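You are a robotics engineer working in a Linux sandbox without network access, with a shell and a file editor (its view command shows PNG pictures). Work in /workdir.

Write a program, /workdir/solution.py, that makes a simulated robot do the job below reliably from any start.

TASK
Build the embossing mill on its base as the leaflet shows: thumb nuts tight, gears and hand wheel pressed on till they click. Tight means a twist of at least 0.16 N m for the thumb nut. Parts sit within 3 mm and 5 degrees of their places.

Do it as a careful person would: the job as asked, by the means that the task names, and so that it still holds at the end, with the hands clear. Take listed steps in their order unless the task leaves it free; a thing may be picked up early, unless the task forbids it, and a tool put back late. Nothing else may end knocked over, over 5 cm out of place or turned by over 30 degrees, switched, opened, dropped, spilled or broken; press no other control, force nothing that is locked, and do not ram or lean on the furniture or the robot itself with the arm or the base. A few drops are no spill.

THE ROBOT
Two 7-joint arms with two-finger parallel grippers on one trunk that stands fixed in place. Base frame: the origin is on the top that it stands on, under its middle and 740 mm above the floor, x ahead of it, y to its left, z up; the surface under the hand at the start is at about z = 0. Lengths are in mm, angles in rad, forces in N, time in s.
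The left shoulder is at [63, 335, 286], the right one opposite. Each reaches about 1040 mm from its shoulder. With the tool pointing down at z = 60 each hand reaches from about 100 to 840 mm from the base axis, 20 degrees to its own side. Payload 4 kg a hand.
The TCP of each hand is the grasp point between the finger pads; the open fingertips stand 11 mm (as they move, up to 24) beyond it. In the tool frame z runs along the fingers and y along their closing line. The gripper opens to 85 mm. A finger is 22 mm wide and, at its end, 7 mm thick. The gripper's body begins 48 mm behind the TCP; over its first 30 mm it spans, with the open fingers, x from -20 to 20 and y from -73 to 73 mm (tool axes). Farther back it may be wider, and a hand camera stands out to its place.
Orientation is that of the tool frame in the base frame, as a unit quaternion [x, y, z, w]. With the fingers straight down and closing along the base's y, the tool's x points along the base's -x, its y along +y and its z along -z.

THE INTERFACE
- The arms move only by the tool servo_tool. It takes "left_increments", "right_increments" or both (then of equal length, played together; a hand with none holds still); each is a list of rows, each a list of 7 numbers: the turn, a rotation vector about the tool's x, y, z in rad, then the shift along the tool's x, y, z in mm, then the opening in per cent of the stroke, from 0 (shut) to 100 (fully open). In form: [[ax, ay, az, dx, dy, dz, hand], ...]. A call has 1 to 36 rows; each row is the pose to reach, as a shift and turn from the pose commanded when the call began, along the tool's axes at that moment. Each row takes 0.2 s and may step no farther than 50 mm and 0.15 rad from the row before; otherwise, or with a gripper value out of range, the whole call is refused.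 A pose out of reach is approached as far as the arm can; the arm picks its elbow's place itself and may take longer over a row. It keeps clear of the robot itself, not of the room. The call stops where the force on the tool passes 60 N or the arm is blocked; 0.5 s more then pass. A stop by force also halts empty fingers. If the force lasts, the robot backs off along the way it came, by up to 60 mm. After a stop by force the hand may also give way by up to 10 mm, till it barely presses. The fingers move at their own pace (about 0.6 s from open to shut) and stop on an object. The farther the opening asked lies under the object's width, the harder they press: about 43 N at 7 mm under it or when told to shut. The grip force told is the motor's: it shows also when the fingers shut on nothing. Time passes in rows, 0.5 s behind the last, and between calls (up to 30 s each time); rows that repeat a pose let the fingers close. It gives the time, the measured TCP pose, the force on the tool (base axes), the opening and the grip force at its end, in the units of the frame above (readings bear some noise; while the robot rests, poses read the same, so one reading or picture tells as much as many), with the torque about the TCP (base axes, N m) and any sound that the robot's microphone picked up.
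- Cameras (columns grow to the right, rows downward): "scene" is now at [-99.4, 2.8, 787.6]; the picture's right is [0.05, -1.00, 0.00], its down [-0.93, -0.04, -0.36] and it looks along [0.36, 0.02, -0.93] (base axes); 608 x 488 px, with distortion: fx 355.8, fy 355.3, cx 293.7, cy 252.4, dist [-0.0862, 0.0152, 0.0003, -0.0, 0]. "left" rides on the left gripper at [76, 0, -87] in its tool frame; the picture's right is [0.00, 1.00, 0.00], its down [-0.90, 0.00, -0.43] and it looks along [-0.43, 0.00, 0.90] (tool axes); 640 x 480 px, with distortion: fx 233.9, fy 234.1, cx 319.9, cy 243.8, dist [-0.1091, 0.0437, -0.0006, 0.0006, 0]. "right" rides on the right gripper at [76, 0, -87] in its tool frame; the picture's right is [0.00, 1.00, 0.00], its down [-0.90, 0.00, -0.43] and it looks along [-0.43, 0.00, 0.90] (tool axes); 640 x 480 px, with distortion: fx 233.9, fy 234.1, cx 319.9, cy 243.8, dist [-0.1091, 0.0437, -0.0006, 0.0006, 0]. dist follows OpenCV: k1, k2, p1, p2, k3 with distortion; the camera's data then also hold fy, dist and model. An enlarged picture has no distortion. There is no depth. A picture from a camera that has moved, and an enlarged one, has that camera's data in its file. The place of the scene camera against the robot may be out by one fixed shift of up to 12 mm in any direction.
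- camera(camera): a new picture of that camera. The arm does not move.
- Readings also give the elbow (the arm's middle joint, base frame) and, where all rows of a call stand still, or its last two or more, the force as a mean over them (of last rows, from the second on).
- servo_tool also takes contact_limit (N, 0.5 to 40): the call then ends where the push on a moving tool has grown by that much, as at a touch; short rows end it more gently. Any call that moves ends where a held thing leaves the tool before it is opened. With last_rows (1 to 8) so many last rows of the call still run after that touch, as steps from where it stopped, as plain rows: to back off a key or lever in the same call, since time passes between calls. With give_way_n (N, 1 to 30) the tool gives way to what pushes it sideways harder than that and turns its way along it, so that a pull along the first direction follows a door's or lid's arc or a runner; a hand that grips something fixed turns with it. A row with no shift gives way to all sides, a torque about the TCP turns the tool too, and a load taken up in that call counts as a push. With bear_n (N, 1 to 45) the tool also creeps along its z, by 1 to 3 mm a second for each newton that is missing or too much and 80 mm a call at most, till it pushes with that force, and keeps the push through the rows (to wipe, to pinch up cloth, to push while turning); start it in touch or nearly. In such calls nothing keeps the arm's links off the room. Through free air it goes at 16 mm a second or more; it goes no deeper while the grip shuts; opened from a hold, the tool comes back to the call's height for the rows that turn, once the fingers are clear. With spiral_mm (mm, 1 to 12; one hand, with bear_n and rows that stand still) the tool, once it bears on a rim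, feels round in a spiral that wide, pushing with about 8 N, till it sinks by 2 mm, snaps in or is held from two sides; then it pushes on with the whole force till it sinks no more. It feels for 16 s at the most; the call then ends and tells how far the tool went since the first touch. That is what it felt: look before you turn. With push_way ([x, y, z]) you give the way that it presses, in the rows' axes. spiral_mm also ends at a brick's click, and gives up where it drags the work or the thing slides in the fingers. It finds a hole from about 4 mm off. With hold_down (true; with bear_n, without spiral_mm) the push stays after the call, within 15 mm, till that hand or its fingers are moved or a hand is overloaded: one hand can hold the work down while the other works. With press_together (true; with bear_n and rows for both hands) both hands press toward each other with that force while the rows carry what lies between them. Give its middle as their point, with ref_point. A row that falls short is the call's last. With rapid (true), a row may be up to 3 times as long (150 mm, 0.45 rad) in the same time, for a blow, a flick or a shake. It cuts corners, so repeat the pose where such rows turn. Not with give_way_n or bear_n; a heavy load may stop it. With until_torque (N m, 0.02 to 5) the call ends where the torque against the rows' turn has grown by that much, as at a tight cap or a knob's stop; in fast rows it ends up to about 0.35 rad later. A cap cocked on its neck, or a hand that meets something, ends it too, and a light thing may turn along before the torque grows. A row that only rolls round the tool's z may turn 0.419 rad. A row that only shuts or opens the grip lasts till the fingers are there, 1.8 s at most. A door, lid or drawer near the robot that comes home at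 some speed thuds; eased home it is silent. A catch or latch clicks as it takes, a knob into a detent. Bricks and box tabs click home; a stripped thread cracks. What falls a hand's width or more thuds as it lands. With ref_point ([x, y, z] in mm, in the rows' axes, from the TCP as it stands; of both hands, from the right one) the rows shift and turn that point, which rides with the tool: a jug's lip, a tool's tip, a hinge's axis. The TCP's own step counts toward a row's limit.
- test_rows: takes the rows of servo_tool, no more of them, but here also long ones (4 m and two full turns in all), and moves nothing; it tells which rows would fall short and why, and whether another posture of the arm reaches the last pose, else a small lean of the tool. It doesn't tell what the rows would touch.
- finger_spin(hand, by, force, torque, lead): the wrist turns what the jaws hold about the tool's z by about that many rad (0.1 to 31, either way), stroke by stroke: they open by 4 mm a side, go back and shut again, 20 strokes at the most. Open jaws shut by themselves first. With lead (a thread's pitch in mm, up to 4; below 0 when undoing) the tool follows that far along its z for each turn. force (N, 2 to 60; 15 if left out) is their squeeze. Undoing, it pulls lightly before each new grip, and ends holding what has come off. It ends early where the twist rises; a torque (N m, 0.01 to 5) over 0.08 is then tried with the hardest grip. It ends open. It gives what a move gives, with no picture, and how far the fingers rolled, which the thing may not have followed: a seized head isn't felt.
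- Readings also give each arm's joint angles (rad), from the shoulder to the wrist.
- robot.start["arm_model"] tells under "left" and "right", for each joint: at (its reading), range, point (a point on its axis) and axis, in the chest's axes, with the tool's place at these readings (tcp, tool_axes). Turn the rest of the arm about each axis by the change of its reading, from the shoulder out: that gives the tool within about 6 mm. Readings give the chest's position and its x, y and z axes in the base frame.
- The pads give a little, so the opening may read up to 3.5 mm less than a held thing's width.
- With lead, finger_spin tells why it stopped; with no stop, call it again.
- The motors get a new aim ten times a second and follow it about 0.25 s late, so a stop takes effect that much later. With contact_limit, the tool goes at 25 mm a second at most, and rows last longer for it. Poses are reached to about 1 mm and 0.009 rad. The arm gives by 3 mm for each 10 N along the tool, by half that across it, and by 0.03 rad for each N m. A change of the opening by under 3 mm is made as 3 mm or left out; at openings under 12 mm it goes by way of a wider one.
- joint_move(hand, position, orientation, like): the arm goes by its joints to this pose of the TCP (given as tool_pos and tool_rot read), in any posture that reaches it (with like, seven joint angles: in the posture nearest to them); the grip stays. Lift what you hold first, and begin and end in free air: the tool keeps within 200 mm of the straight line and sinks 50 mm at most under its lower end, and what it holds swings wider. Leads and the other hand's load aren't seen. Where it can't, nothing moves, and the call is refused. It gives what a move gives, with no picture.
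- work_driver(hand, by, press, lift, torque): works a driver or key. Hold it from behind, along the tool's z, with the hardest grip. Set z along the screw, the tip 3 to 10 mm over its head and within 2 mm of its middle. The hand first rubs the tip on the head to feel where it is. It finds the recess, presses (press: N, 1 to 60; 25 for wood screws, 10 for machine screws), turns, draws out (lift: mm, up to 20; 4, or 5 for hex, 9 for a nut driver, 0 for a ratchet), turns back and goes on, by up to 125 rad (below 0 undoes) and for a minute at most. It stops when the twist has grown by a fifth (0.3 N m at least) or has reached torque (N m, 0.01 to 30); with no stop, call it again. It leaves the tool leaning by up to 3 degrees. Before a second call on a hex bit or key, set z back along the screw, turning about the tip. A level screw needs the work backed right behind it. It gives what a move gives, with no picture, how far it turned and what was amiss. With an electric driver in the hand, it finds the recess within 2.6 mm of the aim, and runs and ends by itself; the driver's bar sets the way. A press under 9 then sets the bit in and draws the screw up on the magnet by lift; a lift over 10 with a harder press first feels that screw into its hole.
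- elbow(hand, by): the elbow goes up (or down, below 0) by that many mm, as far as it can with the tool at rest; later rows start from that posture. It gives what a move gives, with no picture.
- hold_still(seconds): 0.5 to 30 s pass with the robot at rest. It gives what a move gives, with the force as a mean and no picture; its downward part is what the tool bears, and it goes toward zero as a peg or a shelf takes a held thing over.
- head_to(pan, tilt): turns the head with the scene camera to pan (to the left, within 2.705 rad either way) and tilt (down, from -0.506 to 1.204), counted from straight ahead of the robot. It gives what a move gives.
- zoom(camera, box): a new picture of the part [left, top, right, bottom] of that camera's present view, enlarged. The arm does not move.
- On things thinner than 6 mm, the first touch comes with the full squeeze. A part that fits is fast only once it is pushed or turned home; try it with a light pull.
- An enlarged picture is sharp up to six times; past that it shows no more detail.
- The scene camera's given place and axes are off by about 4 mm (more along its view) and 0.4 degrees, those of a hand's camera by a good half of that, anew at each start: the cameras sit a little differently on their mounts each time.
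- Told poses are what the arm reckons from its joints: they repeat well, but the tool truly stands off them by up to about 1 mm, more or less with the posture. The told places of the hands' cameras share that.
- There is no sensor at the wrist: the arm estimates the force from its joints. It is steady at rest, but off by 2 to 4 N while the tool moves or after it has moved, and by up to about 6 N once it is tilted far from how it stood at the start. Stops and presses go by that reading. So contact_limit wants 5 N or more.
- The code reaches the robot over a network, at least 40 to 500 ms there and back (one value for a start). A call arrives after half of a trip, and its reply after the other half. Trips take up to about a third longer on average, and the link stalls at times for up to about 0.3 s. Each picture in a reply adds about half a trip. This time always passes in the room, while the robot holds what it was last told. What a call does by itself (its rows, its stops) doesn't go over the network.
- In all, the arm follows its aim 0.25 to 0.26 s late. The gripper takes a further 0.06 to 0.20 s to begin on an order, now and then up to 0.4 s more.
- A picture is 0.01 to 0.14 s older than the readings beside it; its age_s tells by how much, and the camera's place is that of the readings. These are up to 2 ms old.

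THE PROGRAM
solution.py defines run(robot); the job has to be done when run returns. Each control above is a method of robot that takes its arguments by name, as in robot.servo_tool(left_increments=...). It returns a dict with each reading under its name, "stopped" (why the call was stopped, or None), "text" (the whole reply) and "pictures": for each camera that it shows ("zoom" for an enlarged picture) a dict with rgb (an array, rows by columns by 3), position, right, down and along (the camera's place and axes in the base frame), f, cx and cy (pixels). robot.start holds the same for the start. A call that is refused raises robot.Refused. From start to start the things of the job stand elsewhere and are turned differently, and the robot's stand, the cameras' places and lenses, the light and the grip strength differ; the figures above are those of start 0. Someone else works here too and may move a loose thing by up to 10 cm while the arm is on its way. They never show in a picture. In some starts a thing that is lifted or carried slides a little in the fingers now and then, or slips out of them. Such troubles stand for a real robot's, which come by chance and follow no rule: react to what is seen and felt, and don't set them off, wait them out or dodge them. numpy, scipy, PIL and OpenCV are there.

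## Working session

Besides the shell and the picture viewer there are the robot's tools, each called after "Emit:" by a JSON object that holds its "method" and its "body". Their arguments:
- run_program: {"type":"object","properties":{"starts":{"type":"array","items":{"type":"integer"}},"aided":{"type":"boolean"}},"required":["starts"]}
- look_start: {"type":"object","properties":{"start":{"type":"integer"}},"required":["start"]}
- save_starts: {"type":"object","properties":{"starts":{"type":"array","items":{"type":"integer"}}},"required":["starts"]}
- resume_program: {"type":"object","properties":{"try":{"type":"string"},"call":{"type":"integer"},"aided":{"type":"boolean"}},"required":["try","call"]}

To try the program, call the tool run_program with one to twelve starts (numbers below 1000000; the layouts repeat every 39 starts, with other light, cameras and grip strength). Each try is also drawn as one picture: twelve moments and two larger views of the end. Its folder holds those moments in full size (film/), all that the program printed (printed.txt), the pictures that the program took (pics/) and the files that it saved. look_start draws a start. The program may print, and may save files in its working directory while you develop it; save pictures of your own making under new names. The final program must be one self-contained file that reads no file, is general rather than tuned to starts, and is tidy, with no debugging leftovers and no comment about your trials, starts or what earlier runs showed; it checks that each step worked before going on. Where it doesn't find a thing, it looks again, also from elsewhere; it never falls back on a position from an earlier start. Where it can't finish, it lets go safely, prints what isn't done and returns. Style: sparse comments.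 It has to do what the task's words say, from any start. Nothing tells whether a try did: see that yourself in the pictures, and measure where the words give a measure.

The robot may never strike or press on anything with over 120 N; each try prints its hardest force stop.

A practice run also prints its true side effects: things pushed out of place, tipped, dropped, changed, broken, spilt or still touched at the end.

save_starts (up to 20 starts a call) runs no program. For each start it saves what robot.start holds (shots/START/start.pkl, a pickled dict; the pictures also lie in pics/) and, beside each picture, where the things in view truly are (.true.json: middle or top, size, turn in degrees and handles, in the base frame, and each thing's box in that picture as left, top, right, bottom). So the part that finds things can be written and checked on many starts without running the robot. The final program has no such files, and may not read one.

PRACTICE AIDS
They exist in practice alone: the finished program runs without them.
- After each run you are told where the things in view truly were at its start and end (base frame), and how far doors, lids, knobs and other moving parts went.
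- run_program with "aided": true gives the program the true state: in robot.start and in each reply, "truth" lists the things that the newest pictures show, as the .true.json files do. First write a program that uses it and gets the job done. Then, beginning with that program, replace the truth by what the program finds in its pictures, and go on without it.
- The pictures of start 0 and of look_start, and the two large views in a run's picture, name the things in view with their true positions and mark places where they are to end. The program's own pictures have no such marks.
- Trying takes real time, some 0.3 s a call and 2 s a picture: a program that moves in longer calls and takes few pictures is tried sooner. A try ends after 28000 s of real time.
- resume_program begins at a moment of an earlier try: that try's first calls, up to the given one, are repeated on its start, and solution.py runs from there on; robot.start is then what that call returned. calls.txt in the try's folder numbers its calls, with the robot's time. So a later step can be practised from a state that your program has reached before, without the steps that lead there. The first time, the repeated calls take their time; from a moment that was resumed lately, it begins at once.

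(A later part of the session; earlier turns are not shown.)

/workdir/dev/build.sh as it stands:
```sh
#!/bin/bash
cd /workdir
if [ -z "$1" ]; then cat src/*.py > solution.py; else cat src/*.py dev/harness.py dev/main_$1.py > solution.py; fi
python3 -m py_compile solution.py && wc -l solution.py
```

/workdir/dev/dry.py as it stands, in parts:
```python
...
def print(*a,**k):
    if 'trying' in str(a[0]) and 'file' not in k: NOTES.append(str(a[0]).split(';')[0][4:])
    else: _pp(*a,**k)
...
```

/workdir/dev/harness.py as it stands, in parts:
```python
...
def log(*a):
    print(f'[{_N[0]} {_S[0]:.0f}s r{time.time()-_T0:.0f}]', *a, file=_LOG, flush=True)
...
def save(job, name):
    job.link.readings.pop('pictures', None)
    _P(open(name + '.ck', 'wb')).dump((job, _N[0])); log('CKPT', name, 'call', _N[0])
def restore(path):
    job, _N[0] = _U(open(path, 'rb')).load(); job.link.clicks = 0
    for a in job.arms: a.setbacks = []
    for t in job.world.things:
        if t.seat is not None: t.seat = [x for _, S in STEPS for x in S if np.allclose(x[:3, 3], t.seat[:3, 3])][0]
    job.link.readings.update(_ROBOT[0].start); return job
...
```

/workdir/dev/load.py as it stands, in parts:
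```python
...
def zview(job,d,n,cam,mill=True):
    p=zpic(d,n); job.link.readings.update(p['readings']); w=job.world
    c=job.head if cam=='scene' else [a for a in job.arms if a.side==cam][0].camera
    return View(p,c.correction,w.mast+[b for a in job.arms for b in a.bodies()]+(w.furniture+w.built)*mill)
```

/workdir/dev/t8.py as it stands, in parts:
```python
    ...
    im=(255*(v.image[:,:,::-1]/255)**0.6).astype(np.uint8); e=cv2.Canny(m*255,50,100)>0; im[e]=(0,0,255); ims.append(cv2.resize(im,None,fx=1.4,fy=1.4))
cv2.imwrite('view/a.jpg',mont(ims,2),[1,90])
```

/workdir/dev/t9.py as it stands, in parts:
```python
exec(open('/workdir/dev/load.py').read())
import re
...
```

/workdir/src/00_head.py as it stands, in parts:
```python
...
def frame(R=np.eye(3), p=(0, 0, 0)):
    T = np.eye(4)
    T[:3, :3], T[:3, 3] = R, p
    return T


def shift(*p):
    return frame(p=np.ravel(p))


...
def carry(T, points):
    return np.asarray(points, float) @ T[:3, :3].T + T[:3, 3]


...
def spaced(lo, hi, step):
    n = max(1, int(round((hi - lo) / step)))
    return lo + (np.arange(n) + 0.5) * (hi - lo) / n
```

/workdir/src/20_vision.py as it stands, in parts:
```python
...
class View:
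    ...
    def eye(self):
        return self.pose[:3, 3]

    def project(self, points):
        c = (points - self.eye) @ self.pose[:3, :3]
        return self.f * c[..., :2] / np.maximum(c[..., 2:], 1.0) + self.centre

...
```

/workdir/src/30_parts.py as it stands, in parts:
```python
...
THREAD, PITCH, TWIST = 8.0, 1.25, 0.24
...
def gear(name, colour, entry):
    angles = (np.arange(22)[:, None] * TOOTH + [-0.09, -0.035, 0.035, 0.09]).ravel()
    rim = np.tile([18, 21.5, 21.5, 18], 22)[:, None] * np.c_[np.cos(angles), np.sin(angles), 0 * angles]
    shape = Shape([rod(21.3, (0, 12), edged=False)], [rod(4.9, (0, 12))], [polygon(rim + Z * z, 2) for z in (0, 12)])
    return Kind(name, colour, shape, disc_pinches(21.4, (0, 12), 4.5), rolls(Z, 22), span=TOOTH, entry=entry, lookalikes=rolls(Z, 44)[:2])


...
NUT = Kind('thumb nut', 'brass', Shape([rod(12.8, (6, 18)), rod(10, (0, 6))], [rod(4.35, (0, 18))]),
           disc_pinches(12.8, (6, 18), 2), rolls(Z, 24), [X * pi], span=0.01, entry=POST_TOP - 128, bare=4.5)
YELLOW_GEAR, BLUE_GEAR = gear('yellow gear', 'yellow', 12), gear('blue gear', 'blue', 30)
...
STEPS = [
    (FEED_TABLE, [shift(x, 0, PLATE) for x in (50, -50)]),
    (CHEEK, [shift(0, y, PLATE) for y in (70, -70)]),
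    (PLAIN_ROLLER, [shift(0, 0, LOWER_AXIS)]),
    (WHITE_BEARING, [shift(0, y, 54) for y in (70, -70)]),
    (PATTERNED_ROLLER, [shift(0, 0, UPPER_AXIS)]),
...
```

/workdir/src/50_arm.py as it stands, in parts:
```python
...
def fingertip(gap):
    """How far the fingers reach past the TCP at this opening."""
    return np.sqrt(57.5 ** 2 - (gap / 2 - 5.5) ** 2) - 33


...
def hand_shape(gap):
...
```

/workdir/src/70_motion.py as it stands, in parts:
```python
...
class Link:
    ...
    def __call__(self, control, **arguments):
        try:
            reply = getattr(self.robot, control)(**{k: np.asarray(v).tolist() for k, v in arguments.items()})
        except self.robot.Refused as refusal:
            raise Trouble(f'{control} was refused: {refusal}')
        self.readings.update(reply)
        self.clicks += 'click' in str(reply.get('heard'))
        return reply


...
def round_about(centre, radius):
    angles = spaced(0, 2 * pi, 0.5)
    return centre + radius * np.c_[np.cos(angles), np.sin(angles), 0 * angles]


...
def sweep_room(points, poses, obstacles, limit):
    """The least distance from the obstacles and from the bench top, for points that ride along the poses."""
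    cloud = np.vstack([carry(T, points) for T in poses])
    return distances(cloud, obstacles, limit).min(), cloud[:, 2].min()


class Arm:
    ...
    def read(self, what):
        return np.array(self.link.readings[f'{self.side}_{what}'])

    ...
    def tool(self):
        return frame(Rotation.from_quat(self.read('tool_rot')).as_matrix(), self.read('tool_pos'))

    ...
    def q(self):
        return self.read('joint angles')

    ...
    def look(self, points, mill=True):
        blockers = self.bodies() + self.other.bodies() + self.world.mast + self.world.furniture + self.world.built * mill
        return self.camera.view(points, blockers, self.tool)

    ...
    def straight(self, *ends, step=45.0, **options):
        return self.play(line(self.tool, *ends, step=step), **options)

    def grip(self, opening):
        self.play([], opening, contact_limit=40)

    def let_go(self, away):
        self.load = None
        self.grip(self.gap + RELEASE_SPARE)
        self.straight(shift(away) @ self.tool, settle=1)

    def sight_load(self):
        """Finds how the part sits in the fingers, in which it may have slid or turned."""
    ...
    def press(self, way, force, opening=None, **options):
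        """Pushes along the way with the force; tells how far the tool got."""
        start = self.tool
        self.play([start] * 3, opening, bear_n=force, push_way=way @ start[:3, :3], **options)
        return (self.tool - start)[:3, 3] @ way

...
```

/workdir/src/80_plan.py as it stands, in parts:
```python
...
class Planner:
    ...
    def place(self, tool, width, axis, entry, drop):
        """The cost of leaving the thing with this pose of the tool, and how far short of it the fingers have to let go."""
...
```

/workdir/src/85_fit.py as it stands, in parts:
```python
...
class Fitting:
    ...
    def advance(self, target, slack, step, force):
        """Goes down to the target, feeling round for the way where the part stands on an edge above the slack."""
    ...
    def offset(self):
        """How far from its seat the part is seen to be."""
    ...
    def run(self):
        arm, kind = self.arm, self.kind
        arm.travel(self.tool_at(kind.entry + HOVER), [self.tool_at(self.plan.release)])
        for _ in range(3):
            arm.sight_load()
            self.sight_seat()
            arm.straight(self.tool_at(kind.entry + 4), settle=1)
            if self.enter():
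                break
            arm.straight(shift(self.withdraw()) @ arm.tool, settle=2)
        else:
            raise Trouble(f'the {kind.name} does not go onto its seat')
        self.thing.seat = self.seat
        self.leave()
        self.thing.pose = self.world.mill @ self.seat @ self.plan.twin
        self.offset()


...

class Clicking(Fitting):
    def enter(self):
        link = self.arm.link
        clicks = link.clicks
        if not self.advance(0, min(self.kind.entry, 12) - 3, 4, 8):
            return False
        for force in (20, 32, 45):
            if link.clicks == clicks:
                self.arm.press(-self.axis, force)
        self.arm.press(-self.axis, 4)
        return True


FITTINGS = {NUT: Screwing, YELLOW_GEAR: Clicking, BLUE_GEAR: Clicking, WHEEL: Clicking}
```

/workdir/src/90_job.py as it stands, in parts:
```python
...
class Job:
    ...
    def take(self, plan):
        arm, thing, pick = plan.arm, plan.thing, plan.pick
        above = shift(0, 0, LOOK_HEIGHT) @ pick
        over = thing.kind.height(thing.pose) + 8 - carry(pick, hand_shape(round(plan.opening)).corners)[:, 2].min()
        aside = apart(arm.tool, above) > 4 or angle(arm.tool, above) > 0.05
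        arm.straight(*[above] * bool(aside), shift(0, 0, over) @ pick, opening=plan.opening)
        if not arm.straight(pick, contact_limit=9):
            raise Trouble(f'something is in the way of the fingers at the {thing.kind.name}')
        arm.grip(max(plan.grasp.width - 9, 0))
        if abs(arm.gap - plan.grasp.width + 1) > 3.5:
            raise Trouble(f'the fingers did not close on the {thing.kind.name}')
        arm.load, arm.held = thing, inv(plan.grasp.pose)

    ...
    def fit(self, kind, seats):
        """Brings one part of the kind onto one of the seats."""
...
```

```bash
cd /workdir && cat dev/main_exp.py; sed -i 's/disc_pinches(21.4, (0, 12), 4.5)/disc_pinches(20.2, (0, 12), 4.5)/' src/30_parts.py && sed -i 's/arm.grip(max(plan.grasp.width - 9, 0))/arm.grip(max(plan.grasp.width - 11, 0))/' src/90_job.py && cat > dev/exp.py <<'E'
job = restore('/workdir/runs/023_start3/p14.ck')
def row(arm, d, n=2, **k):
    r = np.r_[0, 0, 0, d @ arm.tool[:3, :3], max(arm.opening, 0) / 0.85]
    return arm.link('servo_tool', **{arm.side + '_increments': [r] * n}, **k)
def enter(self):
    arm = self.arm
    self.advance(4, 7, 4, 8)
    for i in range(16):
        r = row(arm, -self.axis * (1.0 if i < 6 else 1.5))
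        log('   STEP h', round(self.height, 2), 'F', round(float(arm.read('mean force') @ self.axis), 1), 'grip', arm.read('finger_force'), r.get('heard'))
        if arm.read('mean force') @ self.axis > 48: break
    arm.press(-self.axis, 3); arm.sight_load(); log('   relaxed h', round(self.height, 2))
    for i in range(4):
        r = row(arm, self.axis * 1.0)
        log('   PULL h', round(self.height, 2), 'F', round(float(arm.read('mean force') @ self.axis), 1), r.get('heard'))
        if arm.read('mean force') @ self.axis < -6: break
    arm.press(-self.axis, 10); arm.press(-self.axis, 3)
    return True
Clicking.enter = enter
job.fit(YELLOW_GEAR, STEPS[9][1]); save(job, 'p18')
E
dev/build.sh exp
```

```text
def run(robot):
    _ROBOT[0] = robot
    try:
        exec(open('/workdir/dev/exp.py').read(), globals())
    except Exception:
        log(traceback.format_exc()); _print('EXC')
1765 solution.py
```

Emit:
{"method": "resume_program", "body": {"try": "023_start3", "call": 252}}

```text
start 3: the program ran to its end; ended at 722 s after 38 calls; force stops 0; side effects: none; picture: runs/024_start3/film.png
truly, at the start (base frame, mm): side cheek middle [161.0, 395.0, 20.0], turned -92.0 degrees; side cheek middle [389.0, 470.0, 20.0], turned -119.0 degrees; white bearing middle [238.0, 273.0, 20.0], turned -82.0 degrees; white bearing middle [73.0, 212.0, 20.0], turned -15.0 degrees; black bearing middle [161.0, 61.0, 9.0], turned -39.0 degrees; black bearing middle [333.0, 346.0, 9.0], turned 69.0 degrees; pressure pad middle [470.0, 174.0, 4.0], turned -121.0 degrees; pressure pad middle [520.0, 282.0, 4.0], turned 175.0 degrees; feed table middle [282.0, 207.0, 28.0], turned -9.0 degrees; feed table middle [534.0, 439.0, 28.0], turned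 166.0 degrees; plain roller middle [433.0, -18.0, 22.0], turned -178.0 degrees; patterned roller middle [506.0, -13.0, 22.0], turned -179.0 degrees; top bridge middle [461.0, -357.0, 16.0], turned 107.0 degrees; thumb nut middle [321.0, -351.0, 9.0], turned 106.0 degrees; thumb nut middle [166.0, -107.0, 9.0], turned 44.0 degrees; thumb nut middle [221.0, -145.0, 9.0], turned 27.0 degrees
truly, at the end (base frame, mm): side cheek middle [298.0, -60.0, 34.0], turned -90.0 degrees; side cheek middle [298.0, 80.0, 34.0], turned -90.0 degrees; white bearing middle [298.0, -60.0, 74.0], turned -90.0 degrees; white bearing middle [298.0, 81.0, 74.0], turned -90.0 degrees; black bearing middle [298.0, -60.0, 103.0], turned -90.0 degrees; black bearing middle [298.0, 81.0, 103.0], turned 90.0 degrees; pressure pad middle [297.0, 81.0, 115.0], turned -90.0 degrees; pressure pad middle [299.0, -59.0, 115.0], turned 90.0 degrees; feed table middle [348.0, 9.0, 42.0], turned -90.0 degrees; feed table middle [248.0, 10.0, 42.0], turned 90.0 degrees; plain roller middle [298.0, -5.0, 54.0], turned 180.0 degrees; patterned roller middle [298.0, 6.0, 93.0], turned -179.0 degrees; top bridge middle [297.0, 11.0, 135.0], turned 90.0 degrees; thumb nut middle [321.0, -351.0, 9.0], turned 106.0 degrees; thumb nut middle [268.0, 80.0, 137.0], turned 49.0 degrees; thumb nut middle [221.0, -145.0, 9.0], turned 27.0 degrees
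```

```bash
cd /workdir; ls runs | tail -2; dev/l 024 1000 200 | grep -v 'text: *$' | cut -c1-200
```

```text
023_start8
024_start3
[252 0s r1196] choose ('yellow gear', 'right', 2.71, 'grasp', ([ 3.47, 0. , 25.65, -179.31, 0. , 15.72]), 'tilt', 10, 'open', 56.4, 'rel', 0.0, ([ 0., -83., 94.])) (9.9s)
[253 674s r1212] sv left 21 {} [525.7, 327.5, 795.1] gap 38.4 F [1.5, 2.4, 3.4] err [ 0. 0. 0. -0. 0. 0.] 
[254 679s r1217] sv right 22 {} [249.2, -216.9, 111.2] gap 56.4 F [1.0, 0.9, 0.7] err [ 0. 0. 0. -0. 0. 0.] 
[255 679s r1218] update 5 [('thumb nut', 328.7, -266.2, 8.5, 0, 1.68), ('thumb nut', 217.0, -145.9, 7.8, 0, 1.56), ('yellow gear', 244.1, -219.0, 7.0, 22, 1.51)]
[255 679s r1223] choose ('yellow gear', 'right', 1.61, 'grasp', ([ 3.46, -0. , 25.65, 179.32, 0. , -15.66]), 'tilt', 10, 'open', 56.4, 'rel', 0.0, ([ 0., -83., 94.])) (4.2s)
[256 685s r1229] sv right 2 {} [246.1, -218.7, 42.4] gap 56.4 F [0.3, 0.2, 0.3] err [-1.4 -1. -0.2 -0.1 0.1 -0.1] 
[257 686s r1230] sv right 1 {'cl': 9} [248.2, -217.4, 27.0] gap 56.4 F [0.3, 1.4, 0.7] err [-0.6 -0.8 0.2 -0.1 0.2 -0.3] 
[258 688s r1233] sv right 1 {'cl': 40} [248.2, -217.5, 27.2] gap 38.4 F [0.3, 1.4, 0.8] err [-0.6 -0.9 0.4 -0.1 0.2 -0.3] 
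[259 694s r1247] sv right 27 {} [301.0, -120.6, 95.5] gap 38.4 F [4.9, 2.5, 3.3] err [ 0. -0.6 -0.2 -0.1 0.3 -0.1] 
[260 694s r1249] sight_load 0.93 moved [-0.16 0.21 -0.17] [-0.11 -0.09 -0.71] at [-0.28 0.21 19.81]
[261 694s r1250] sight_seat (([-0.42, 0.19, 0.53, -0.02, 0.03, 0.04]), 'part', ([ 0.23, -0.65, 20.19, 0.02, 0.26, 0.55])) (1.5s)
[262 695s r1252] sv right 2 {} [300.5, -116.9, 96.4] gap 38.4 F [5.7, 1.3, 2.9] err [-0.1 -1. 0.2 0. 0.3 0.2] 
[263 696s r1264] sv right 4 {'cl': 8} [300.4, -104.3, 95.6] gap 38.4 F [3.9, 0.4, 2.5] err [-0.3 -0.9 -0.3 0.1 0.2 -0. ] 
[263 696s r1264] advance (True, (4, 7, 4, 8), 'part', ([-0.13, -0.4 , 3.86, 0.01, -0.24, 0.05])) (11.9s)
[264 697s r1270] sv right 2 {} [300.6, -103.5, 95.3] gap 38.4 F [4.0, 0.8, 2.6] err [-0.1 -1.1 -0.6 0.1 0.2 -0. ] 
[264 697s r1270] STEP h 3.06 F -2.2 grip 48.3 None
[265 698s r1279] sv right 2 {} [300.4, -102.4, 95.3] gap 38.4 F [3.7, 1.6, 2.9] err [-0.3 -1. -0.6 0.1 0.2 -0. ] 
[265 698s r1279] STEP h 1.96 F -2.2 grip 47.8 None
[266 699s r1295] sv right 2 {} [300.3, -100.9, 95.5] gap 38.4 F [3.2, 1.6, 2.7] err [-0.4 -0.5 -0.3 0.1 0.1 0.1] 
[266 699s r1295] STEP h 0.46 F -2.2 grip 48.1 None
[267 700s r1310] sv right 2 {} [300.6, -100.0, 95.4] gap 38.4 F [3.7, 1.7, 2.3] err [-0.1 -0.6 -0.4 0.1 0.1 0.1] 
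[267 700s r1310] STEP h -0.44 F -2.2 grip 47.7 None
[268 701s r1324] sv right 2 {} [300.6, -99.1, 95.9] gap 38.4 F [3.4, 1.2, 2.3] err [-0.1 -0.7 0.1 0. 0.1 0. ] 
[268 701s r1324] STEP h -1.33 F -2.2 grip 48.4 None
[269 702s r1337] sv right 2 {} [300.6, -98.9, 95.7] gap 38.4 F [3.1, -1.1, 2.7] err [-0.1 -1.5 -0.1 0.1 0.1 0.1] 
[269 702s r1337] STEP h -1.54 F -2.2 grip 48.1 None
[270 703s r1354] sv right 2 {} [300.5, -98.3, 95.5] gap 38.4 F [3.3, -2.9, 3.4] err [-0.2 -2.4 -0.3 0.1 0.1 0.1] 
[270 703s r1354] STEP h -2.14 F -2.2 grip 47.9 None
[271 704s r1372] sv right 2 {} [300.7, -98.2, 95.7] gap 38.4 F [2.7, -6.6, 2.6] err [ 0. -3.8 -0.1 0. 0.2 0.1] 
[271 704s r1372] STEP h -2.23 F -2.2 grip 48.0 None
[272 705s r1386] sv right 2 {} [300.9, -98.1, 95.4] gap 38.4 F [1.4, -12.2, 4.6] err [ 0.2 -5.2 -0.4 0.1 0.2 0.1] 
[272 705s r1386] STEP h -2.33 F -2.2 grip 48.0 None
[273 706s r1398] sv right 2 {} [300.8, -98.1, 95.4] gap 38.4 F [2.7, -14.3, 3.8] err [ 0.1 -6.7 -0.4 -0. 0.1 0. ] 
[273 706s r1398] STEP h -2.33 F -2.2 grip 48.6 None
[274 707s r1411] sv right 2 {} [301.0, -97.9, 95.4] gap 38.4 F [1.9, -18.9, 4.5] err [ 0.3 -8. -0.4 -0.1 0.2 0.1] 
[274 707s r1411] STEP h -2.53 F -2.2 grip 47.4 None
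[275 708s r1424] sv right 2 {} [301.2, -97.5, 95.4] gap 38.1 F [1.4, -21.3, 4.9] err [ 0.5 -9.1 -0.4 -0.3 0.3 -0. ] 
[275 708s r1424] STEP h -2.93 F -2.2 grip 47.6 None
[276 709s r1435] sv right 2 {} [301.3, -97.0, 95.4] gap 38.1 F [0.8, -23.9, 5.4] err [ 0.6 -10.1 -0.4 -0.1 0.2 0.1] 
[276 709s r1435] STEP h -3.43 F -2.2 grip 46.9 None
[277 710s r1447] sv right 2 {} [301.6, -96.2, 95.2] gap 38.1 F [0.5, -25.2, 5.6] err [ 0.9 -10.8 -0.6 -0.1 0.2 0.1] 
[277 710s r1447] STEP h -4.23 F -2.2 grip 47.2 None
[278 711s r1460] sv right 2 {} [301.6, -95.2, 95.3] gap 38.1 F [0.2, -27.6, 5.6] err [ 0.9 -11.3 -0.5 -0.1 0.2 0.1] 
[278 711s r1460] STEP h -5.23 F -2.2 grip 46.6 None
[279 712s r1472] sv right 2 {} [301.7, -95.0, 95.3] gap 38.1 F [-0.2, -29.1, 5.7] err [ 1. -12.6 -0.5 -0.1 0.3 0. ] 
[279 712s r1472] STEP h -5.43 F -2.2 grip 46.8 None
[280 713s r1485] sv right 3 {'bear_n': 3, 'push_way': ([ 0.17, -0. , 0.99])} [301.2, -95.3, 95.7] gap 38.1 F [3.6, -1.7, 1.5] err [ 0. 0. 0. 0. 0. -0.] 
[280 713s r1485] text: right joints allow a turn about the tool's z of: [5.411, -2.967]
[280 713s r1485] pressed -0.3 moment [-0.5 -0.05 0.74]
[281 713s r1487] sight_load 0.88 moved [-0.76 0.29 -2.84] [-0.41 -0.04 -2.85] at [-1.04 0.5 16.96]
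[281 713s r1487] relaxed h -2.2
[282 714s r1497] sv right 2 {} [301.1, -95.4, 95.7] gap 38.1 F [4.2, 0.8, 2.7] err [-0.1 0.9 -0. 0. 0.1 -0.1] 
[282 714s r1497] PULL h -2.11 F 7.4 None
[283 715s r1506] sv right 2 {} [301.3, -96.2, 95.5] gap 38.1 F [4.0, 1.5, 2.9] err [ 0.1 1.1 -0.2 0. 0.1 -0.1] 
[283 715s r1506] PULL h -1.31 F 7.4 None
[284 716s r1515] sv right 2 {} [301.2, -96.3, 95.5] gap 38.1 F [3.7, 2.0, 2.8] err [-0. 2. -0.2 0.1 -0. 0. ] 
[284 716s r1515] PULL h -1.21 F 7.4 None
[285 717s r1521] sv right 2 {} [301.2, -97.3, 95.3] gap 38.1 F [4.2, 2.4, 3.0] err [-0. 2. -0.4 0. 0.1 -0.1] 
[285 717s r1521] PULL h -0.21 F 7.4 None
[286 718s r1535] sv right 3 {'bear_n': 10, 'push_way': ([ 0.17, -0. , 0.99])} [301.4, -95.3, 95.3] gap 38.1 F [3.3, -11.8, 2.6] err [ 0. 0. 0. -0. -0. 0.] 
[286 718s r1535] text: right joints allow a turn about the tool's z of: [5.411, -2.967]
[286 718s r1535] pressed 2.0 moment [-0.37 0.01 0.75]
[287 719s r1547] sv right 3 {'bear_n': 3, 'push_way': ([ 0.17, -0. , 0.99])} [301.2, -95.4, 95.3] gap 38.1 F [3.7, -2.1, 2.9] err [ 0. 0. 0. -0. 0. 0.] 
[287 719s r1547] text: right joints allow a turn about the tool's z of: [5.411, -2.967]
[287 719s r1547] pressed -0.1 moment [-0.4 0. 0.7]
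[288 721s r1565] sv right 1 {'cl': 40} [301.3, -94.6, 96.3] gap 45.0 F [4.0, 0.4, 3.8] err [ 0.1 0.8 1. -0.1 0.1 -0.1] 
[289 722s r1570] sv right 2 {} [300.9, -117.0, 96.2] gap 45.0 F [5.2, 2.7, 2.8] err [-0.4 1.5 0.9 -0.1 -0. -0.2] 
[290 722s r1571] offset ('yellow gear', 0.41, ([ 0.2 , 0.07, -0.17, 0.59, -0.59, 0.35])) (0.9s)
[290 722s r1571] CKPT p18 call 290
```

```bash
cd /workdir && cat > dev/t7.py <<'E'
exec(open('/workdir/dev/load.py').read())
job=restore('/workdir/runs/023_start3/p20.ck'); ims=[]
def ring(r,y,z): a=spaced(0,2*pi,0.15); return np.c_[r*np.cos(a),y+0*a,z+r*np.sin(a)]
for d,n,z in (('runs/023_start3',261,54),('runs/023_start3',270,94),('runs/024_start3',290,94),('runs/023_start3',286,54),('runs/023_start3',295,54),('runs/023_start3',326,54)):
    v=zview(job,d,n,'right'); m=job.world.mill
    c=v.project(carry(m,[0,-98,z])); s=v.f/norm(carry(m,[0,-98,z])-v.eye); k=400/(36*s)
    im=cv2.warpAffine(v.image[:,:,::-1].astype(np.uint8),np.c_[k*np.eye(2),200-k*c],(400,400),flags=cv2.INTER_CUBIC)
    cv2.putText(im,str(n),(5,22),0,.7,(0,0,255),2); ims.append(im); print(n,carry(inv(m),v.eye))
cv2.imwrite('view/a.jpg',np.vstack([np.hstack(ims[:3]),np.hstack(ims[3:])]))
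E
OMP_NUM_THREADS=1 python3 dev/t7.py
```

```text
261 [  84.88 -205.42  135.11]
270 [  82.56 -204.43  135.4 ]
290 [  84.9  -203.23  133.36]
286 [  -1.68 -225.04  147.96]
295 [  -1.69 -221.25  149.55]
326 [  79.08 -172.29  140.73]
```

View /workdir/view/a.jpg

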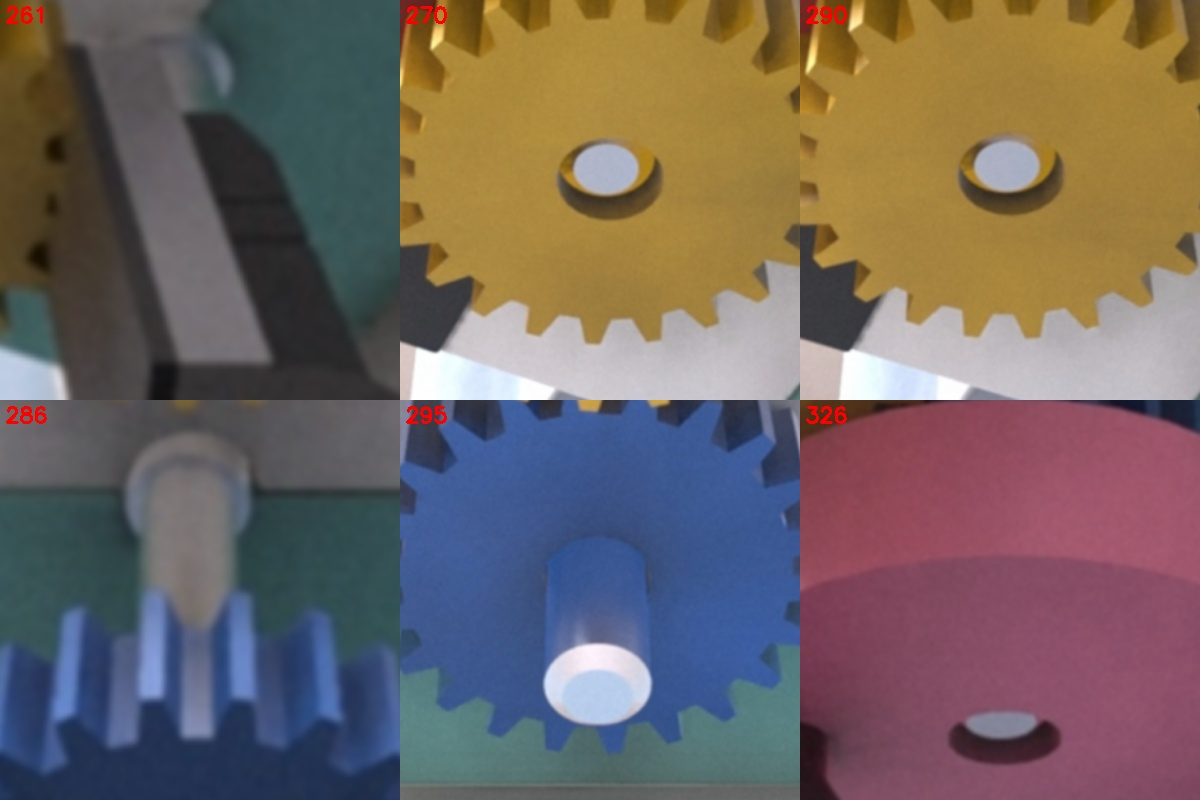

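```bash
cd /workdir
cat > dev/exp.py <<'E'
job = restore('/workdir/runs/023_start3/p14.ck')
def row(arm, d, n=2, **k):
    r = np.r_[0, 0, 0, d @ arm.tool[:3, :3], max(arm.opening, 0) / 0.85]
    return arm.link('servo_tool', **{arm.side + '_increments': [r] * n}, **k)
def pull(self):
    arm = self.arm
    for i in range(4):
        r = row(arm, self.axis * 2.0)
        F = float(arm.read('wrist_force') @ self.axis) - F0[0]
        log('   PULL h', round(self.height, 2), 'F', round(F, 1), r.get('heard'))
        if F < -4.5: break
F0 = [0]
def enter(self):
    arm = self.arm
    self.advance(2, 5, 4, 8); F0[0] = float(arm.read('wrist_force') @ self.axis)
    arm.press(-self.axis, 20); arm.press(-self.axis, 3); pull(self)
    arm.press(-self.axis, 8); arm.press(-self.axis, 3)
    T = arm.tool; load = arm.load; arm.let_go(self.axis * 18); arm.grip(0)
    arm.straight(shift(-self.axis * 12) @ arm.tool, step=3, contact_limit=6)
    for f in (20, 32, 45): arm.press(-self.axis, f)
    for i in range(2): r = row(arm, -self.axis * 1.5); log('   MORE', r['text'][-200:] if r.get('heard') else '')
    arm.press(-self.axis, 3)
    arm.straight(shift(self.axis * 18) @ T, settle=1); arm.grip(52); arm.look(round_about(self.place[:3, 3], 25))
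    arm.straight(shift(self.axis * 1) @ T, contact_limit=10); arm.grip(29); pull(self)
    arm.press(-self.axis, 8); arm.press(-self.axis, 3)
    return True
Clicking.enter = enter
job.fit(YELLOW_GEAR, STEPS[9][1])
E
dev/build.sh exp
```

```text
1765 solution.py
```

Emit:
{"method": "resume_program", "body": {"try": "023_start3", "call": 252}}

```text
start 3: the program ran to its end; ended at 728 s after 42 calls; force stops 0; side effects: none; picture: runs/025_start3/film.png
truly, at the start (base frame, mm): side cheek middle [161.0, 395.0, 20.0], turned -92.0 degrees; side cheek middle [389.0, 470.0, 20.0], turned -119.0 degrees; white bearing middle [238.0, 273.0, 20.0], turned -82.0 degrees; white bearing middle [73.0, 212.0, 20.0], turned -15.0 degrees; black bearing middle [161.0, 61.0, 9.0], turned -39.0 degrees; black bearing middle [333.0, 346.0, 9.0], turned 69.0 degrees; pressure pad middle [470.0, 174.0, 4.0], turned -121.0 degrees; pressure pad middle [520.0, 282.0, 4.0], turned 175.0 degrees; feed table middle [282.0, 207.0, 28.0], turned -9.0 degrees; feed table middle [534.0, 439.0, 28.0], turned 166.0 degrees; plain roller middle [433.0, -18.0, 22.0], turned -178.0 degrees; patterned roller middle [506.0, -13.0, 22.0], turned -179.0 degrees; top bridge middle [461.0, -357.0, 16.0], turned 107.0 degrees; thumb nut middle [321.0, -351.0, 9.0], turned 106.0 degrees; thumb nut middle [166.0, -107.0, 9.0], turned 44.0 degrees; thumb nut middle [221.0, -145.0, 9.0], turned 27.0 degrees
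truly, at the end (base frame, mm): side cheek middle [298.0, -60.0, 34.0], turned -90.0 degrees; side cheek middle [298.0, 80.0, 34.0], turned -90.0 degrees; white bearing middle [299.0, -60.0, 74.0], turned -90.0 degrees; white bearing middle [298.0, 81.0, 74.0], turned -90.0 degrees; black bearing middle [299.0, -60.0, 103.0], turned -90.0 degrees; black bearing middle [298.0, 81.0, 103.0], turned 90.0 degrees; pressure pad middle [297.0, 80.0, 115.0], turned -90.0 degrees; pressure pad middle [299.0, -60.0, 115.0], turned 90.0 degrees; feed table middle [348.0, 9.0, 42.0], turned -90.0 degrees; feed table middle [248.0, 10.0, 42.0], turned 90.0 degrees; plain roller middle [298.0, -4.0, 54.0], turned -180.0 degrees; patterned roller middle [299.0, 6.0, 93.0], turned 0.0 degrees; top bridge middle [298.0, 10.0, 135.0], turned 90.0 degrees; thumb nut middle [321.0, -351.0, 9.0], turned 106.0 degrees; thumb nut middle [268.0, 80.0, 137.0], turned 49.0 degrees; thumb nut middle [221.0, -145.0, 9.0], turned 27.0 degrees
```

```bash
cd /workdir; dev/l 025 1000 200 | grep -v 'text: *$' | grep -v 'joints allow' | cut -c1-200 | tail -n +13
```

```text
[263 696s r79] sv right 5 {'cl': 8} [300.2, -101.5, 95.1] gap 38.4 F [4.2, 0.4, 2.6] err [-0.3 0.6 -0. 0. 0.3 -0.1] 
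[263 696s r79] advance (True, (2, 5, 4, 8), 'part', ([-0.01, -0.59, 1.44, -0.13, -0.19, -0.3 ])) (14.1s)
[264 697s r97] sv right 3 {'bear_n': 20, 'push_way': ([ 0.17, -0. , 0.99])} [300.5, -97.5, 94.8] gap 38.1 F [2.4, -19.4, 5.4] err [ 0. 0. 0. -0. 0. -0.] 
[264 697s r97] pressed 4.0 moment [-0.83 -0.28 0.96]
[265 698s r116] sv right 3 {'bear_n': 3, 'push_way': ([ 0.17, -0.01, 0.99])} [300.4, -97.8, 94.9] gap 38.1 F [4.1, -2.0, 4.5] err [ 0. 0. 0. 0. -0. -0.] 
[265 698s r116] pressed -0.3 moment [-0.9 -0.31 0.84]
[266 699s r135] sv right 2 {} [300.4, -98.9, 95.1] gap 38.1 F [4.6, 1.9, 4.8] err [-0. 0.9 0.2 0.1 0.1 0.1] 
[266 699s r135] PULL h -1.16 F -1.5 None
[267 700s r151] sv right 2 {} [300.1, -100.4, 95.6] gap 38.1 F [4.4, 2.4, 3.8] err [-0.3 1.4 0.7 0. -0. -0. ] 
[267 700s r151] PULL h 0.34 F -2.0 None
[268 701s r157] sv right 2 {} [300.0, -102.4, 95.3] gap 38.1 F [4.2, 3.5, 3.8] err [-0.4 1.4 0.4 0. -0. -0. ] 
[268 701s r157] PULL h 2.34 F -3.1 None
[269 702s r164] sv right 2 {} [300.3, -104.7, 95.3] gap 38.1 F [3.8, 2.9, 3.4] err [-0.1 1.1 0.4 0. -0. -0. ] 
[269 702s r164] PULL h 4.64 F -2.5 None
[270 703s r179] sv right 3 {'bear_n': 8, 'push_way': ([ 0.17, -0.01, 0.99])} [300.3, -97.7, 95.0] gap 38.1 F [3.1, -11.5, 3.5] err [ 0. 0. 0. -0. 0. -0.] 
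[270 703s r179] pressed 7.0 moment [-0.62 -0.16 1.06]
[271 704s r201] sv right 3 {'bear_n': 3, 'push_way': ([ 0.17, -0.01, 0.99])} [300.2, -97.9, 95.1] gap 38.1 F [4.8, -1.8, 4.0] err [0. 0. 0. 0. 0. 0.] 
[271 704s r201] pressed -0.2 moment [-0.65 -0.16 0.98]
[272 706s r211] sv right 1 {'cl': 40} [300.1, -96.8, 95.3] gap 45.3 F [5.2, 1.9, 3.3] err [-0.1 1.1 0.2 -0. 0. 0. ] 
[273 707s r212] sv right 2 {} [299.7, -115.0, 95.2] gap 45.3 F [4.5, 2.9, 3.1] err [-0.5 0.9 0. 0. -0.1 -0.1] 
[274 708s r214] sv right 1 {'cl': 40} [299.7, -114.9, 95.1] gap 0.0 F [4.4, 3.0, 3.2] err [-0.5 1. -0.1 0. -0.1 -0.1] 
[275 709s r224] sv right 4 {'cl': 6} [300.7, -108.5, 95.6] gap 0.0 F [3.6, 0.9, 4.0] err [ 0. 0. 0. 0. -0. -0.] STOP stopped in row 4 (right hand): CONTACT
[276 710s r245] sv right 3 {'bear_n': 20, 'push_way': ([ 0.17, -0.01, 0.99])} [301.4, -106.7, 95.6] gap 0.0 F [3.1, -19.1, 6.9] err [ 0. 0. 0. -0. 0. -0.] 
[276 710s r245] pressed 1.8 moment [-0.52 -0.04 0.52]
[277 712s r264] sv right 3 {'bear_n': 32, 'push_way': ([ 0.16, -0.01, 0.99])} [301.4, -105.9, 95.8] gap 0.0 F [0.2, -31.6, 8.4] err [ 0. 0. 0. -0. -0. 0.] HEARD snap
[277 712s r264] text:  heard: snap
[277 712s r264] pressed 0.8 moment [-0.46 -0.06 0.48]
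[278 713s r284] sv right 3 {'bear_n': 45, 'push_way': ([ 0.16, -0.01, 0.99])} [301.6, -105.8, 95.7] gap 0.0 F [-0.8, -44.2, 10.5] err [ 0. 0. 0. -0. 0. -0.] 
[278 713s r284] pressed 0.1 moment [-0.42 -0.07 0.46]
[279 714s r303] sv right 2 {} [301.8, -105.8, 95.7] gap 0.0 F [-1.3, -48.5, 11.3] err [ 0.2 -1.5 0. -0. 0. -0. ] 
[279 714s r303] MORE 
[280 715s r318] sv right 2 {} [301.7, -105.7, 95.6] gap 0.0 F [-0.5, -50.4, 11.3] err [ 0.1 -2.9 -0.1 0. -0. -0.2] 
[280 715s r318] MORE 
[281 716s r331] sv right 3 {'bear_n': 3, 'push_way': ([ 0.15, -0.01, 0.99])} [301.1, -107.0, 95.7] gap 0.0 F [6.2, -5.0, 4.0] err [ 0. 0. 0. -0. 0. -0.] 
[281 716s r331] pressed -1.3 moment [-0.53 0.05 0.62]
[282 717s r336] sv right 2 {} [299.2, -113.7, 94.9] gap 0.0 F [4.0, 3.3, 3.8] err [-1. 2.2 -0.3 0. -0.2 0.3] 
[283 718s r337] sv right 1 {'cl': 40} [299.2, -113.7, 94.9] gap 52.4 F [3.9, 3.3, 3.8] err [-1. 2.2 -0.3 0. -0.2 0.3] 
[285 720s r338] sv right 1 {'cl': 10} [300.0, -98.2, 95.3] gap 52.4 F [4.9, 1.9, 3.3] err [-1.3 2.9 -0. 0.2 -0.3 0.7] 
[286 721s r348] sv right 1 {'cl': 40} [300.2, -98.4, 94.9] gap 38.1 F [5.2, 1.6, 2.8] err [-1.1 2.7 -0.4 0.2 -0.3 0.2] 
[287 722s r357] sv right 2 {} [300.0, -100.0, 95.2] gap 38.1 F [5.8, 3.2, 2.5] err [-1.3 3.1 -0.2 0.2 -0.3 0.2] 
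[287 722s r357] PULL h -0.07 F -2.8 None
[288 723s r366] sv right 2 {} [300.0, -101.7, 95.3] gap 38.1 F [4.8, 4.8, 2.9] err [-1.3 3.4 -0.1 0.2 -0.2 0.3] 
[288 723s r366] PULL h 1.64 F -4.4 None
[289 724s r376] sv right 2 {} [300.0, -101.7, 95.3] gap 38.1 F [5.6, 10.7, 2.9] err [-1.3 5.4 -0.1 0. -0.2 0.3] 
[289 724s r376] PULL h 1.64 F -10.3 None
[290 725s r387] sv right 3 {'bear_n': 8, 'push_way': ([ 0.17, -0.01, 0.99])} [300.6, -98.3, 95.0] gap 38.1 F [3.1, -14.1, 6.7] err [ 0. 0. 0. -0. -0. 0.] 
[290 725s r387] pressed 3.4 moment [-0.61 -0.01 0.83]
[291 726s r400] sv right 3 {'bear_n': 3, 'push_way': ([ 0.17, -0.01, 0.99])} [300.6, -98.4, 95.0] gap 38.1 F [3.7, -1.4, 4.4] err [ 0. 0. 0. -0. -0. 0.] 
[291 726s r400] pressed -0.1 moment [-0.66 -0.03 0.77]
[292 727s r406] sv right 1 {'cl': 40} [300.6, -97.2, 94.9] gap 45.0 F [4.5, 1.6, 3.8] err [-0. 1.2 -0.1 0.1 0.1 0.1] 
[293 728s r406] sv right 2 {} [300.5, -119.6, 95.2] gap 45.0 F [4.0, 2.6, 4.1] err [-0.1 1.5 0.1 0. -0. 0. ] 
[294 728s r407] offset ('yellow gear', 0.94, ([ 0.37, -0.7 , -2.79, 0.45, 0.12, 1.36])) (0.6s)
```

```bash
cd /workdir
python3 - <<'E'
p='src/85_fit.py'; s=open(p).read()
a=s.index('class Clicking(Fitting):'); b=s.index('FITTINGS =')
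s=s[:a]+'''class Clicking(Fitting):
    """The grip only slides the part on; the fingertips then push on its face till it clicks."""

    def enter(self):
        self.clicks = self.arm.link.clicks
        return self.advance(0, 5, 4, 8)

    def pushes(self):
        """Openings and tool poses, turned as the tool is, that bring the fingertips near the middle of the face; the best first."""
        turned, face, found = frame(self.arm.tool[:3, :3]), self.kind.shape.solids[0].hi[2], []
        obstacles = self.arm.obstacles()
        for gap, x, y in itertools.product((16, 24, 0), (0, 3, -3, 6, -6), (0, 3, -3, 6, -6)):
            tips = carry(turned, [(side, 0, fingertip(gap)) for side in (-11, 11)])
            leading = np.average(tips, 0, np.exp(-tips @ self.axis))
            pose = shift(carry(self.place, face * Z) + 3.5 * self.axis - leading + np.cross(self.axis, np.cross(carry(turned, (x, y, 0)), self.axis))) @ turned
            room, lowest = sweep_room(hand_shape(gap).skin, [shift(self.axis * h) @ pose for h in (0, 6, 12, 20, 28)], obstacles, 5)
            if room > 1 and lowest > 1:
                found.append((np.hypot(x, y) / 3 + 3 * max(2.2 - room, 0) + 0.02 * abs(gap - 16), gap, pose))
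        return [f[1:] for f in sorted(found, key=lambda f: f[0])]

    def check(self):
        arm, link = self.arm, self.arm.link
        for gap, pose in self.pushes()[:6:2]:
            if link.clicks > self.clicks:
                break
            clear = shift(self.axis * (self.kind.shape.box.hi[2] - 6 + 12 * (self.kind is BLUE_GEAR))) @ pose
            arm.straight(shift(self.axis * max((clear - arm.tool)[:3, 3] @ self.axis, 0)) @ arm.tool, clear)
            arm.grip(gap)
            arm.straight(shift(self.axis * -2) @ pose, step=5, contact_limit=7)
            for force in (24, 35, 45):
                if link.clicks == self.clicks:
                    arm.press(-self.axis, force)
            arm.straight(shift(self.axis * (clear - arm.tool)[:3, 3] @ self.axis * self.axis) @ arm.tool, settle=1, contact_limit=40)
        return link.clicks > self.clicks


'''+s[b:]
s=s.replace("shift(self.axis * (clear - arm.tool)[:3, 3] @ self.axis * self.axis)","shift(self.axis * ((clear - arm.tool)[:3, 3] @ self.axis))")
s=s.replace("        self.offset()\n","        return self.check()\n\n    def check(self):\n        self.offset()\n        return True\n")
open(p,'w').write(s)
p='src/70_motion.py'; s=open(p).read()
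s=s.replace("self.clicks += 'click' in str(reply.get('heard'))","self.clicks += any(word in str(reply.get('heard')) for word in ('click', 'snap'))")
open(p,'w').write(s)
E
cat > dev/exp.py <<'E'
job = restore('/workdir/runs/023_start3/p14.ck')
def twist(arm, a):
    r = arm.link('servo_tool', **{arm.side + '_increments': [np.r_[0, 0, a, 0, 0, 0, 0]] * 2})
    log('   TWIST q7', arm.q[6], 'M', arm.read('moment'), arm.read('finger_force'), r.get('heard'))
arm = job.arms[0]; nut = [t for t in job.world.things if t.kind is NUT and t.seat is not None][0]
def spin():
    v = arm.look(round_about(nut.middle, 20))
spin()
arm.straight(shift(0, 0, 157 - arm.tool[2, 3]) @ arm.tool, contact_limit=9); arm.grip(0); twist(arm, 0)
for i in range(12): twist(arm, 0.006)
for i in range(28): twist(arm, -0.006)
r = arm.link('finger_spin', hand='left', by=2 * pi, lead=PITCH, torque=TWIST); arm.opening = arm.gap
r = arm.link('finger_spin', hand='left', by=2 * pi, lead=PITCH, torque=TWIST); arm.opening = arm.gap
arm.straight(shift(0, 0, 26) @ arm.tool, settle=1)
for k in (9, 10, 11): job.fit(*STEPS[k]); log('=====')
E
dev/build.sh exp
```

```text
1792 solution.py
```

Emit:
{"method": "resume_program", "body": {"try": "023_start3", "call": 252}}

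```text
start 3: the program ran to its end; ended at 827 s after 84 calls; force stops 0; side effects: none; picture: runs/026_start3/film.png
truly, at the start (base frame, mm): side cheek middle [161.0, 395.0, 20.0], turned -92.0 degrees; side cheek middle [389.0, 470.0, 20.0], turned -119.0 degrees; white bearing middle [238.0, 273.0, 20.0], turned -82.0 degrees; white bearing middle [73.0, 212.0, 20.0], turned -15.0 degrees; black bearing middle [161.0, 61.0, 9.0], turned -39.0 degrees; black bearing middle [333.0, 346.0, 9.0], turned 69.0 degrees; pressure pad middle [470.0, 174.0, 4.0], turned -121.0 degrees; pressure pad middle [520.0, 282.0, 4.0], turned 175.0 degrees; feed table middle [282.0, 207.0, 28.0], turned -9.0 degrees; feed table middle [534.0, 439.0, 28.0], turned 166.0 degrees; plain roller middle [433.0, -18.0, 22.0], turned -178.0 degrees; patterned roller middle [506.0, -13.0, 22.0], turned -179.0 degrees; top bridge middle [461.0, -357.0, 16.0], turned 107.0 degrees; thumb nut middle [321.0, -351.0, 9.0], turned 106.0 degrees; thumb nut middle [166.0, -107.0, 9.0], turned 44.0 degrees; thumb nut middle [221.0, -145.0, 9.0], turned 27.0 degrees
truly, at the end (base frame, mm): side cheek middle [298.0, -60.0, 34.0], turned -90.0 degrees; side cheek middle [298.0, 81.0, 34.0], turned -90.0 degrees; white bearing middle [299.0, -59.0, 74.0], turned -90.0 degrees; white bearing middle [298.0, 81.0, 74.0], turned -90.0 degrees; black bearing middle [299.0, -60.0, 103.0], turned -90.0 degrees; black bearing middle [298.0, 81.0, 103.0], turned 90.0 degrees; pressure pad middle [298.0, 81.0, 115.0], turned -90.0 degrees; pressure pad middle [299.0, -59.0, 115.0], turned 90.0 degrees; feed table middle [348.0, 9.0, 42.0], turned -90.0 degrees; feed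 table middle [248.0, 10.0, 42.0], turned 90.0 degrees; plain roller middle [298.0, -3.0, 54.0], turned -179.0 degrees; patterned roller middle [298.0, 6.0, 93.0], turned -179.0 degrees; top bridge middle [298.0, 10.0, 135.0], turned 90.0 degrees; thumb nut middle [321.0, -351.0, 9.0], turned 106.0 degrees; thumb nut middle [268.0, 80.0, 137.0], turned 48.0 degrees; thumb nut middle [221.0, -145.0, 9.0], turned 27.0 degrees
EXC
```

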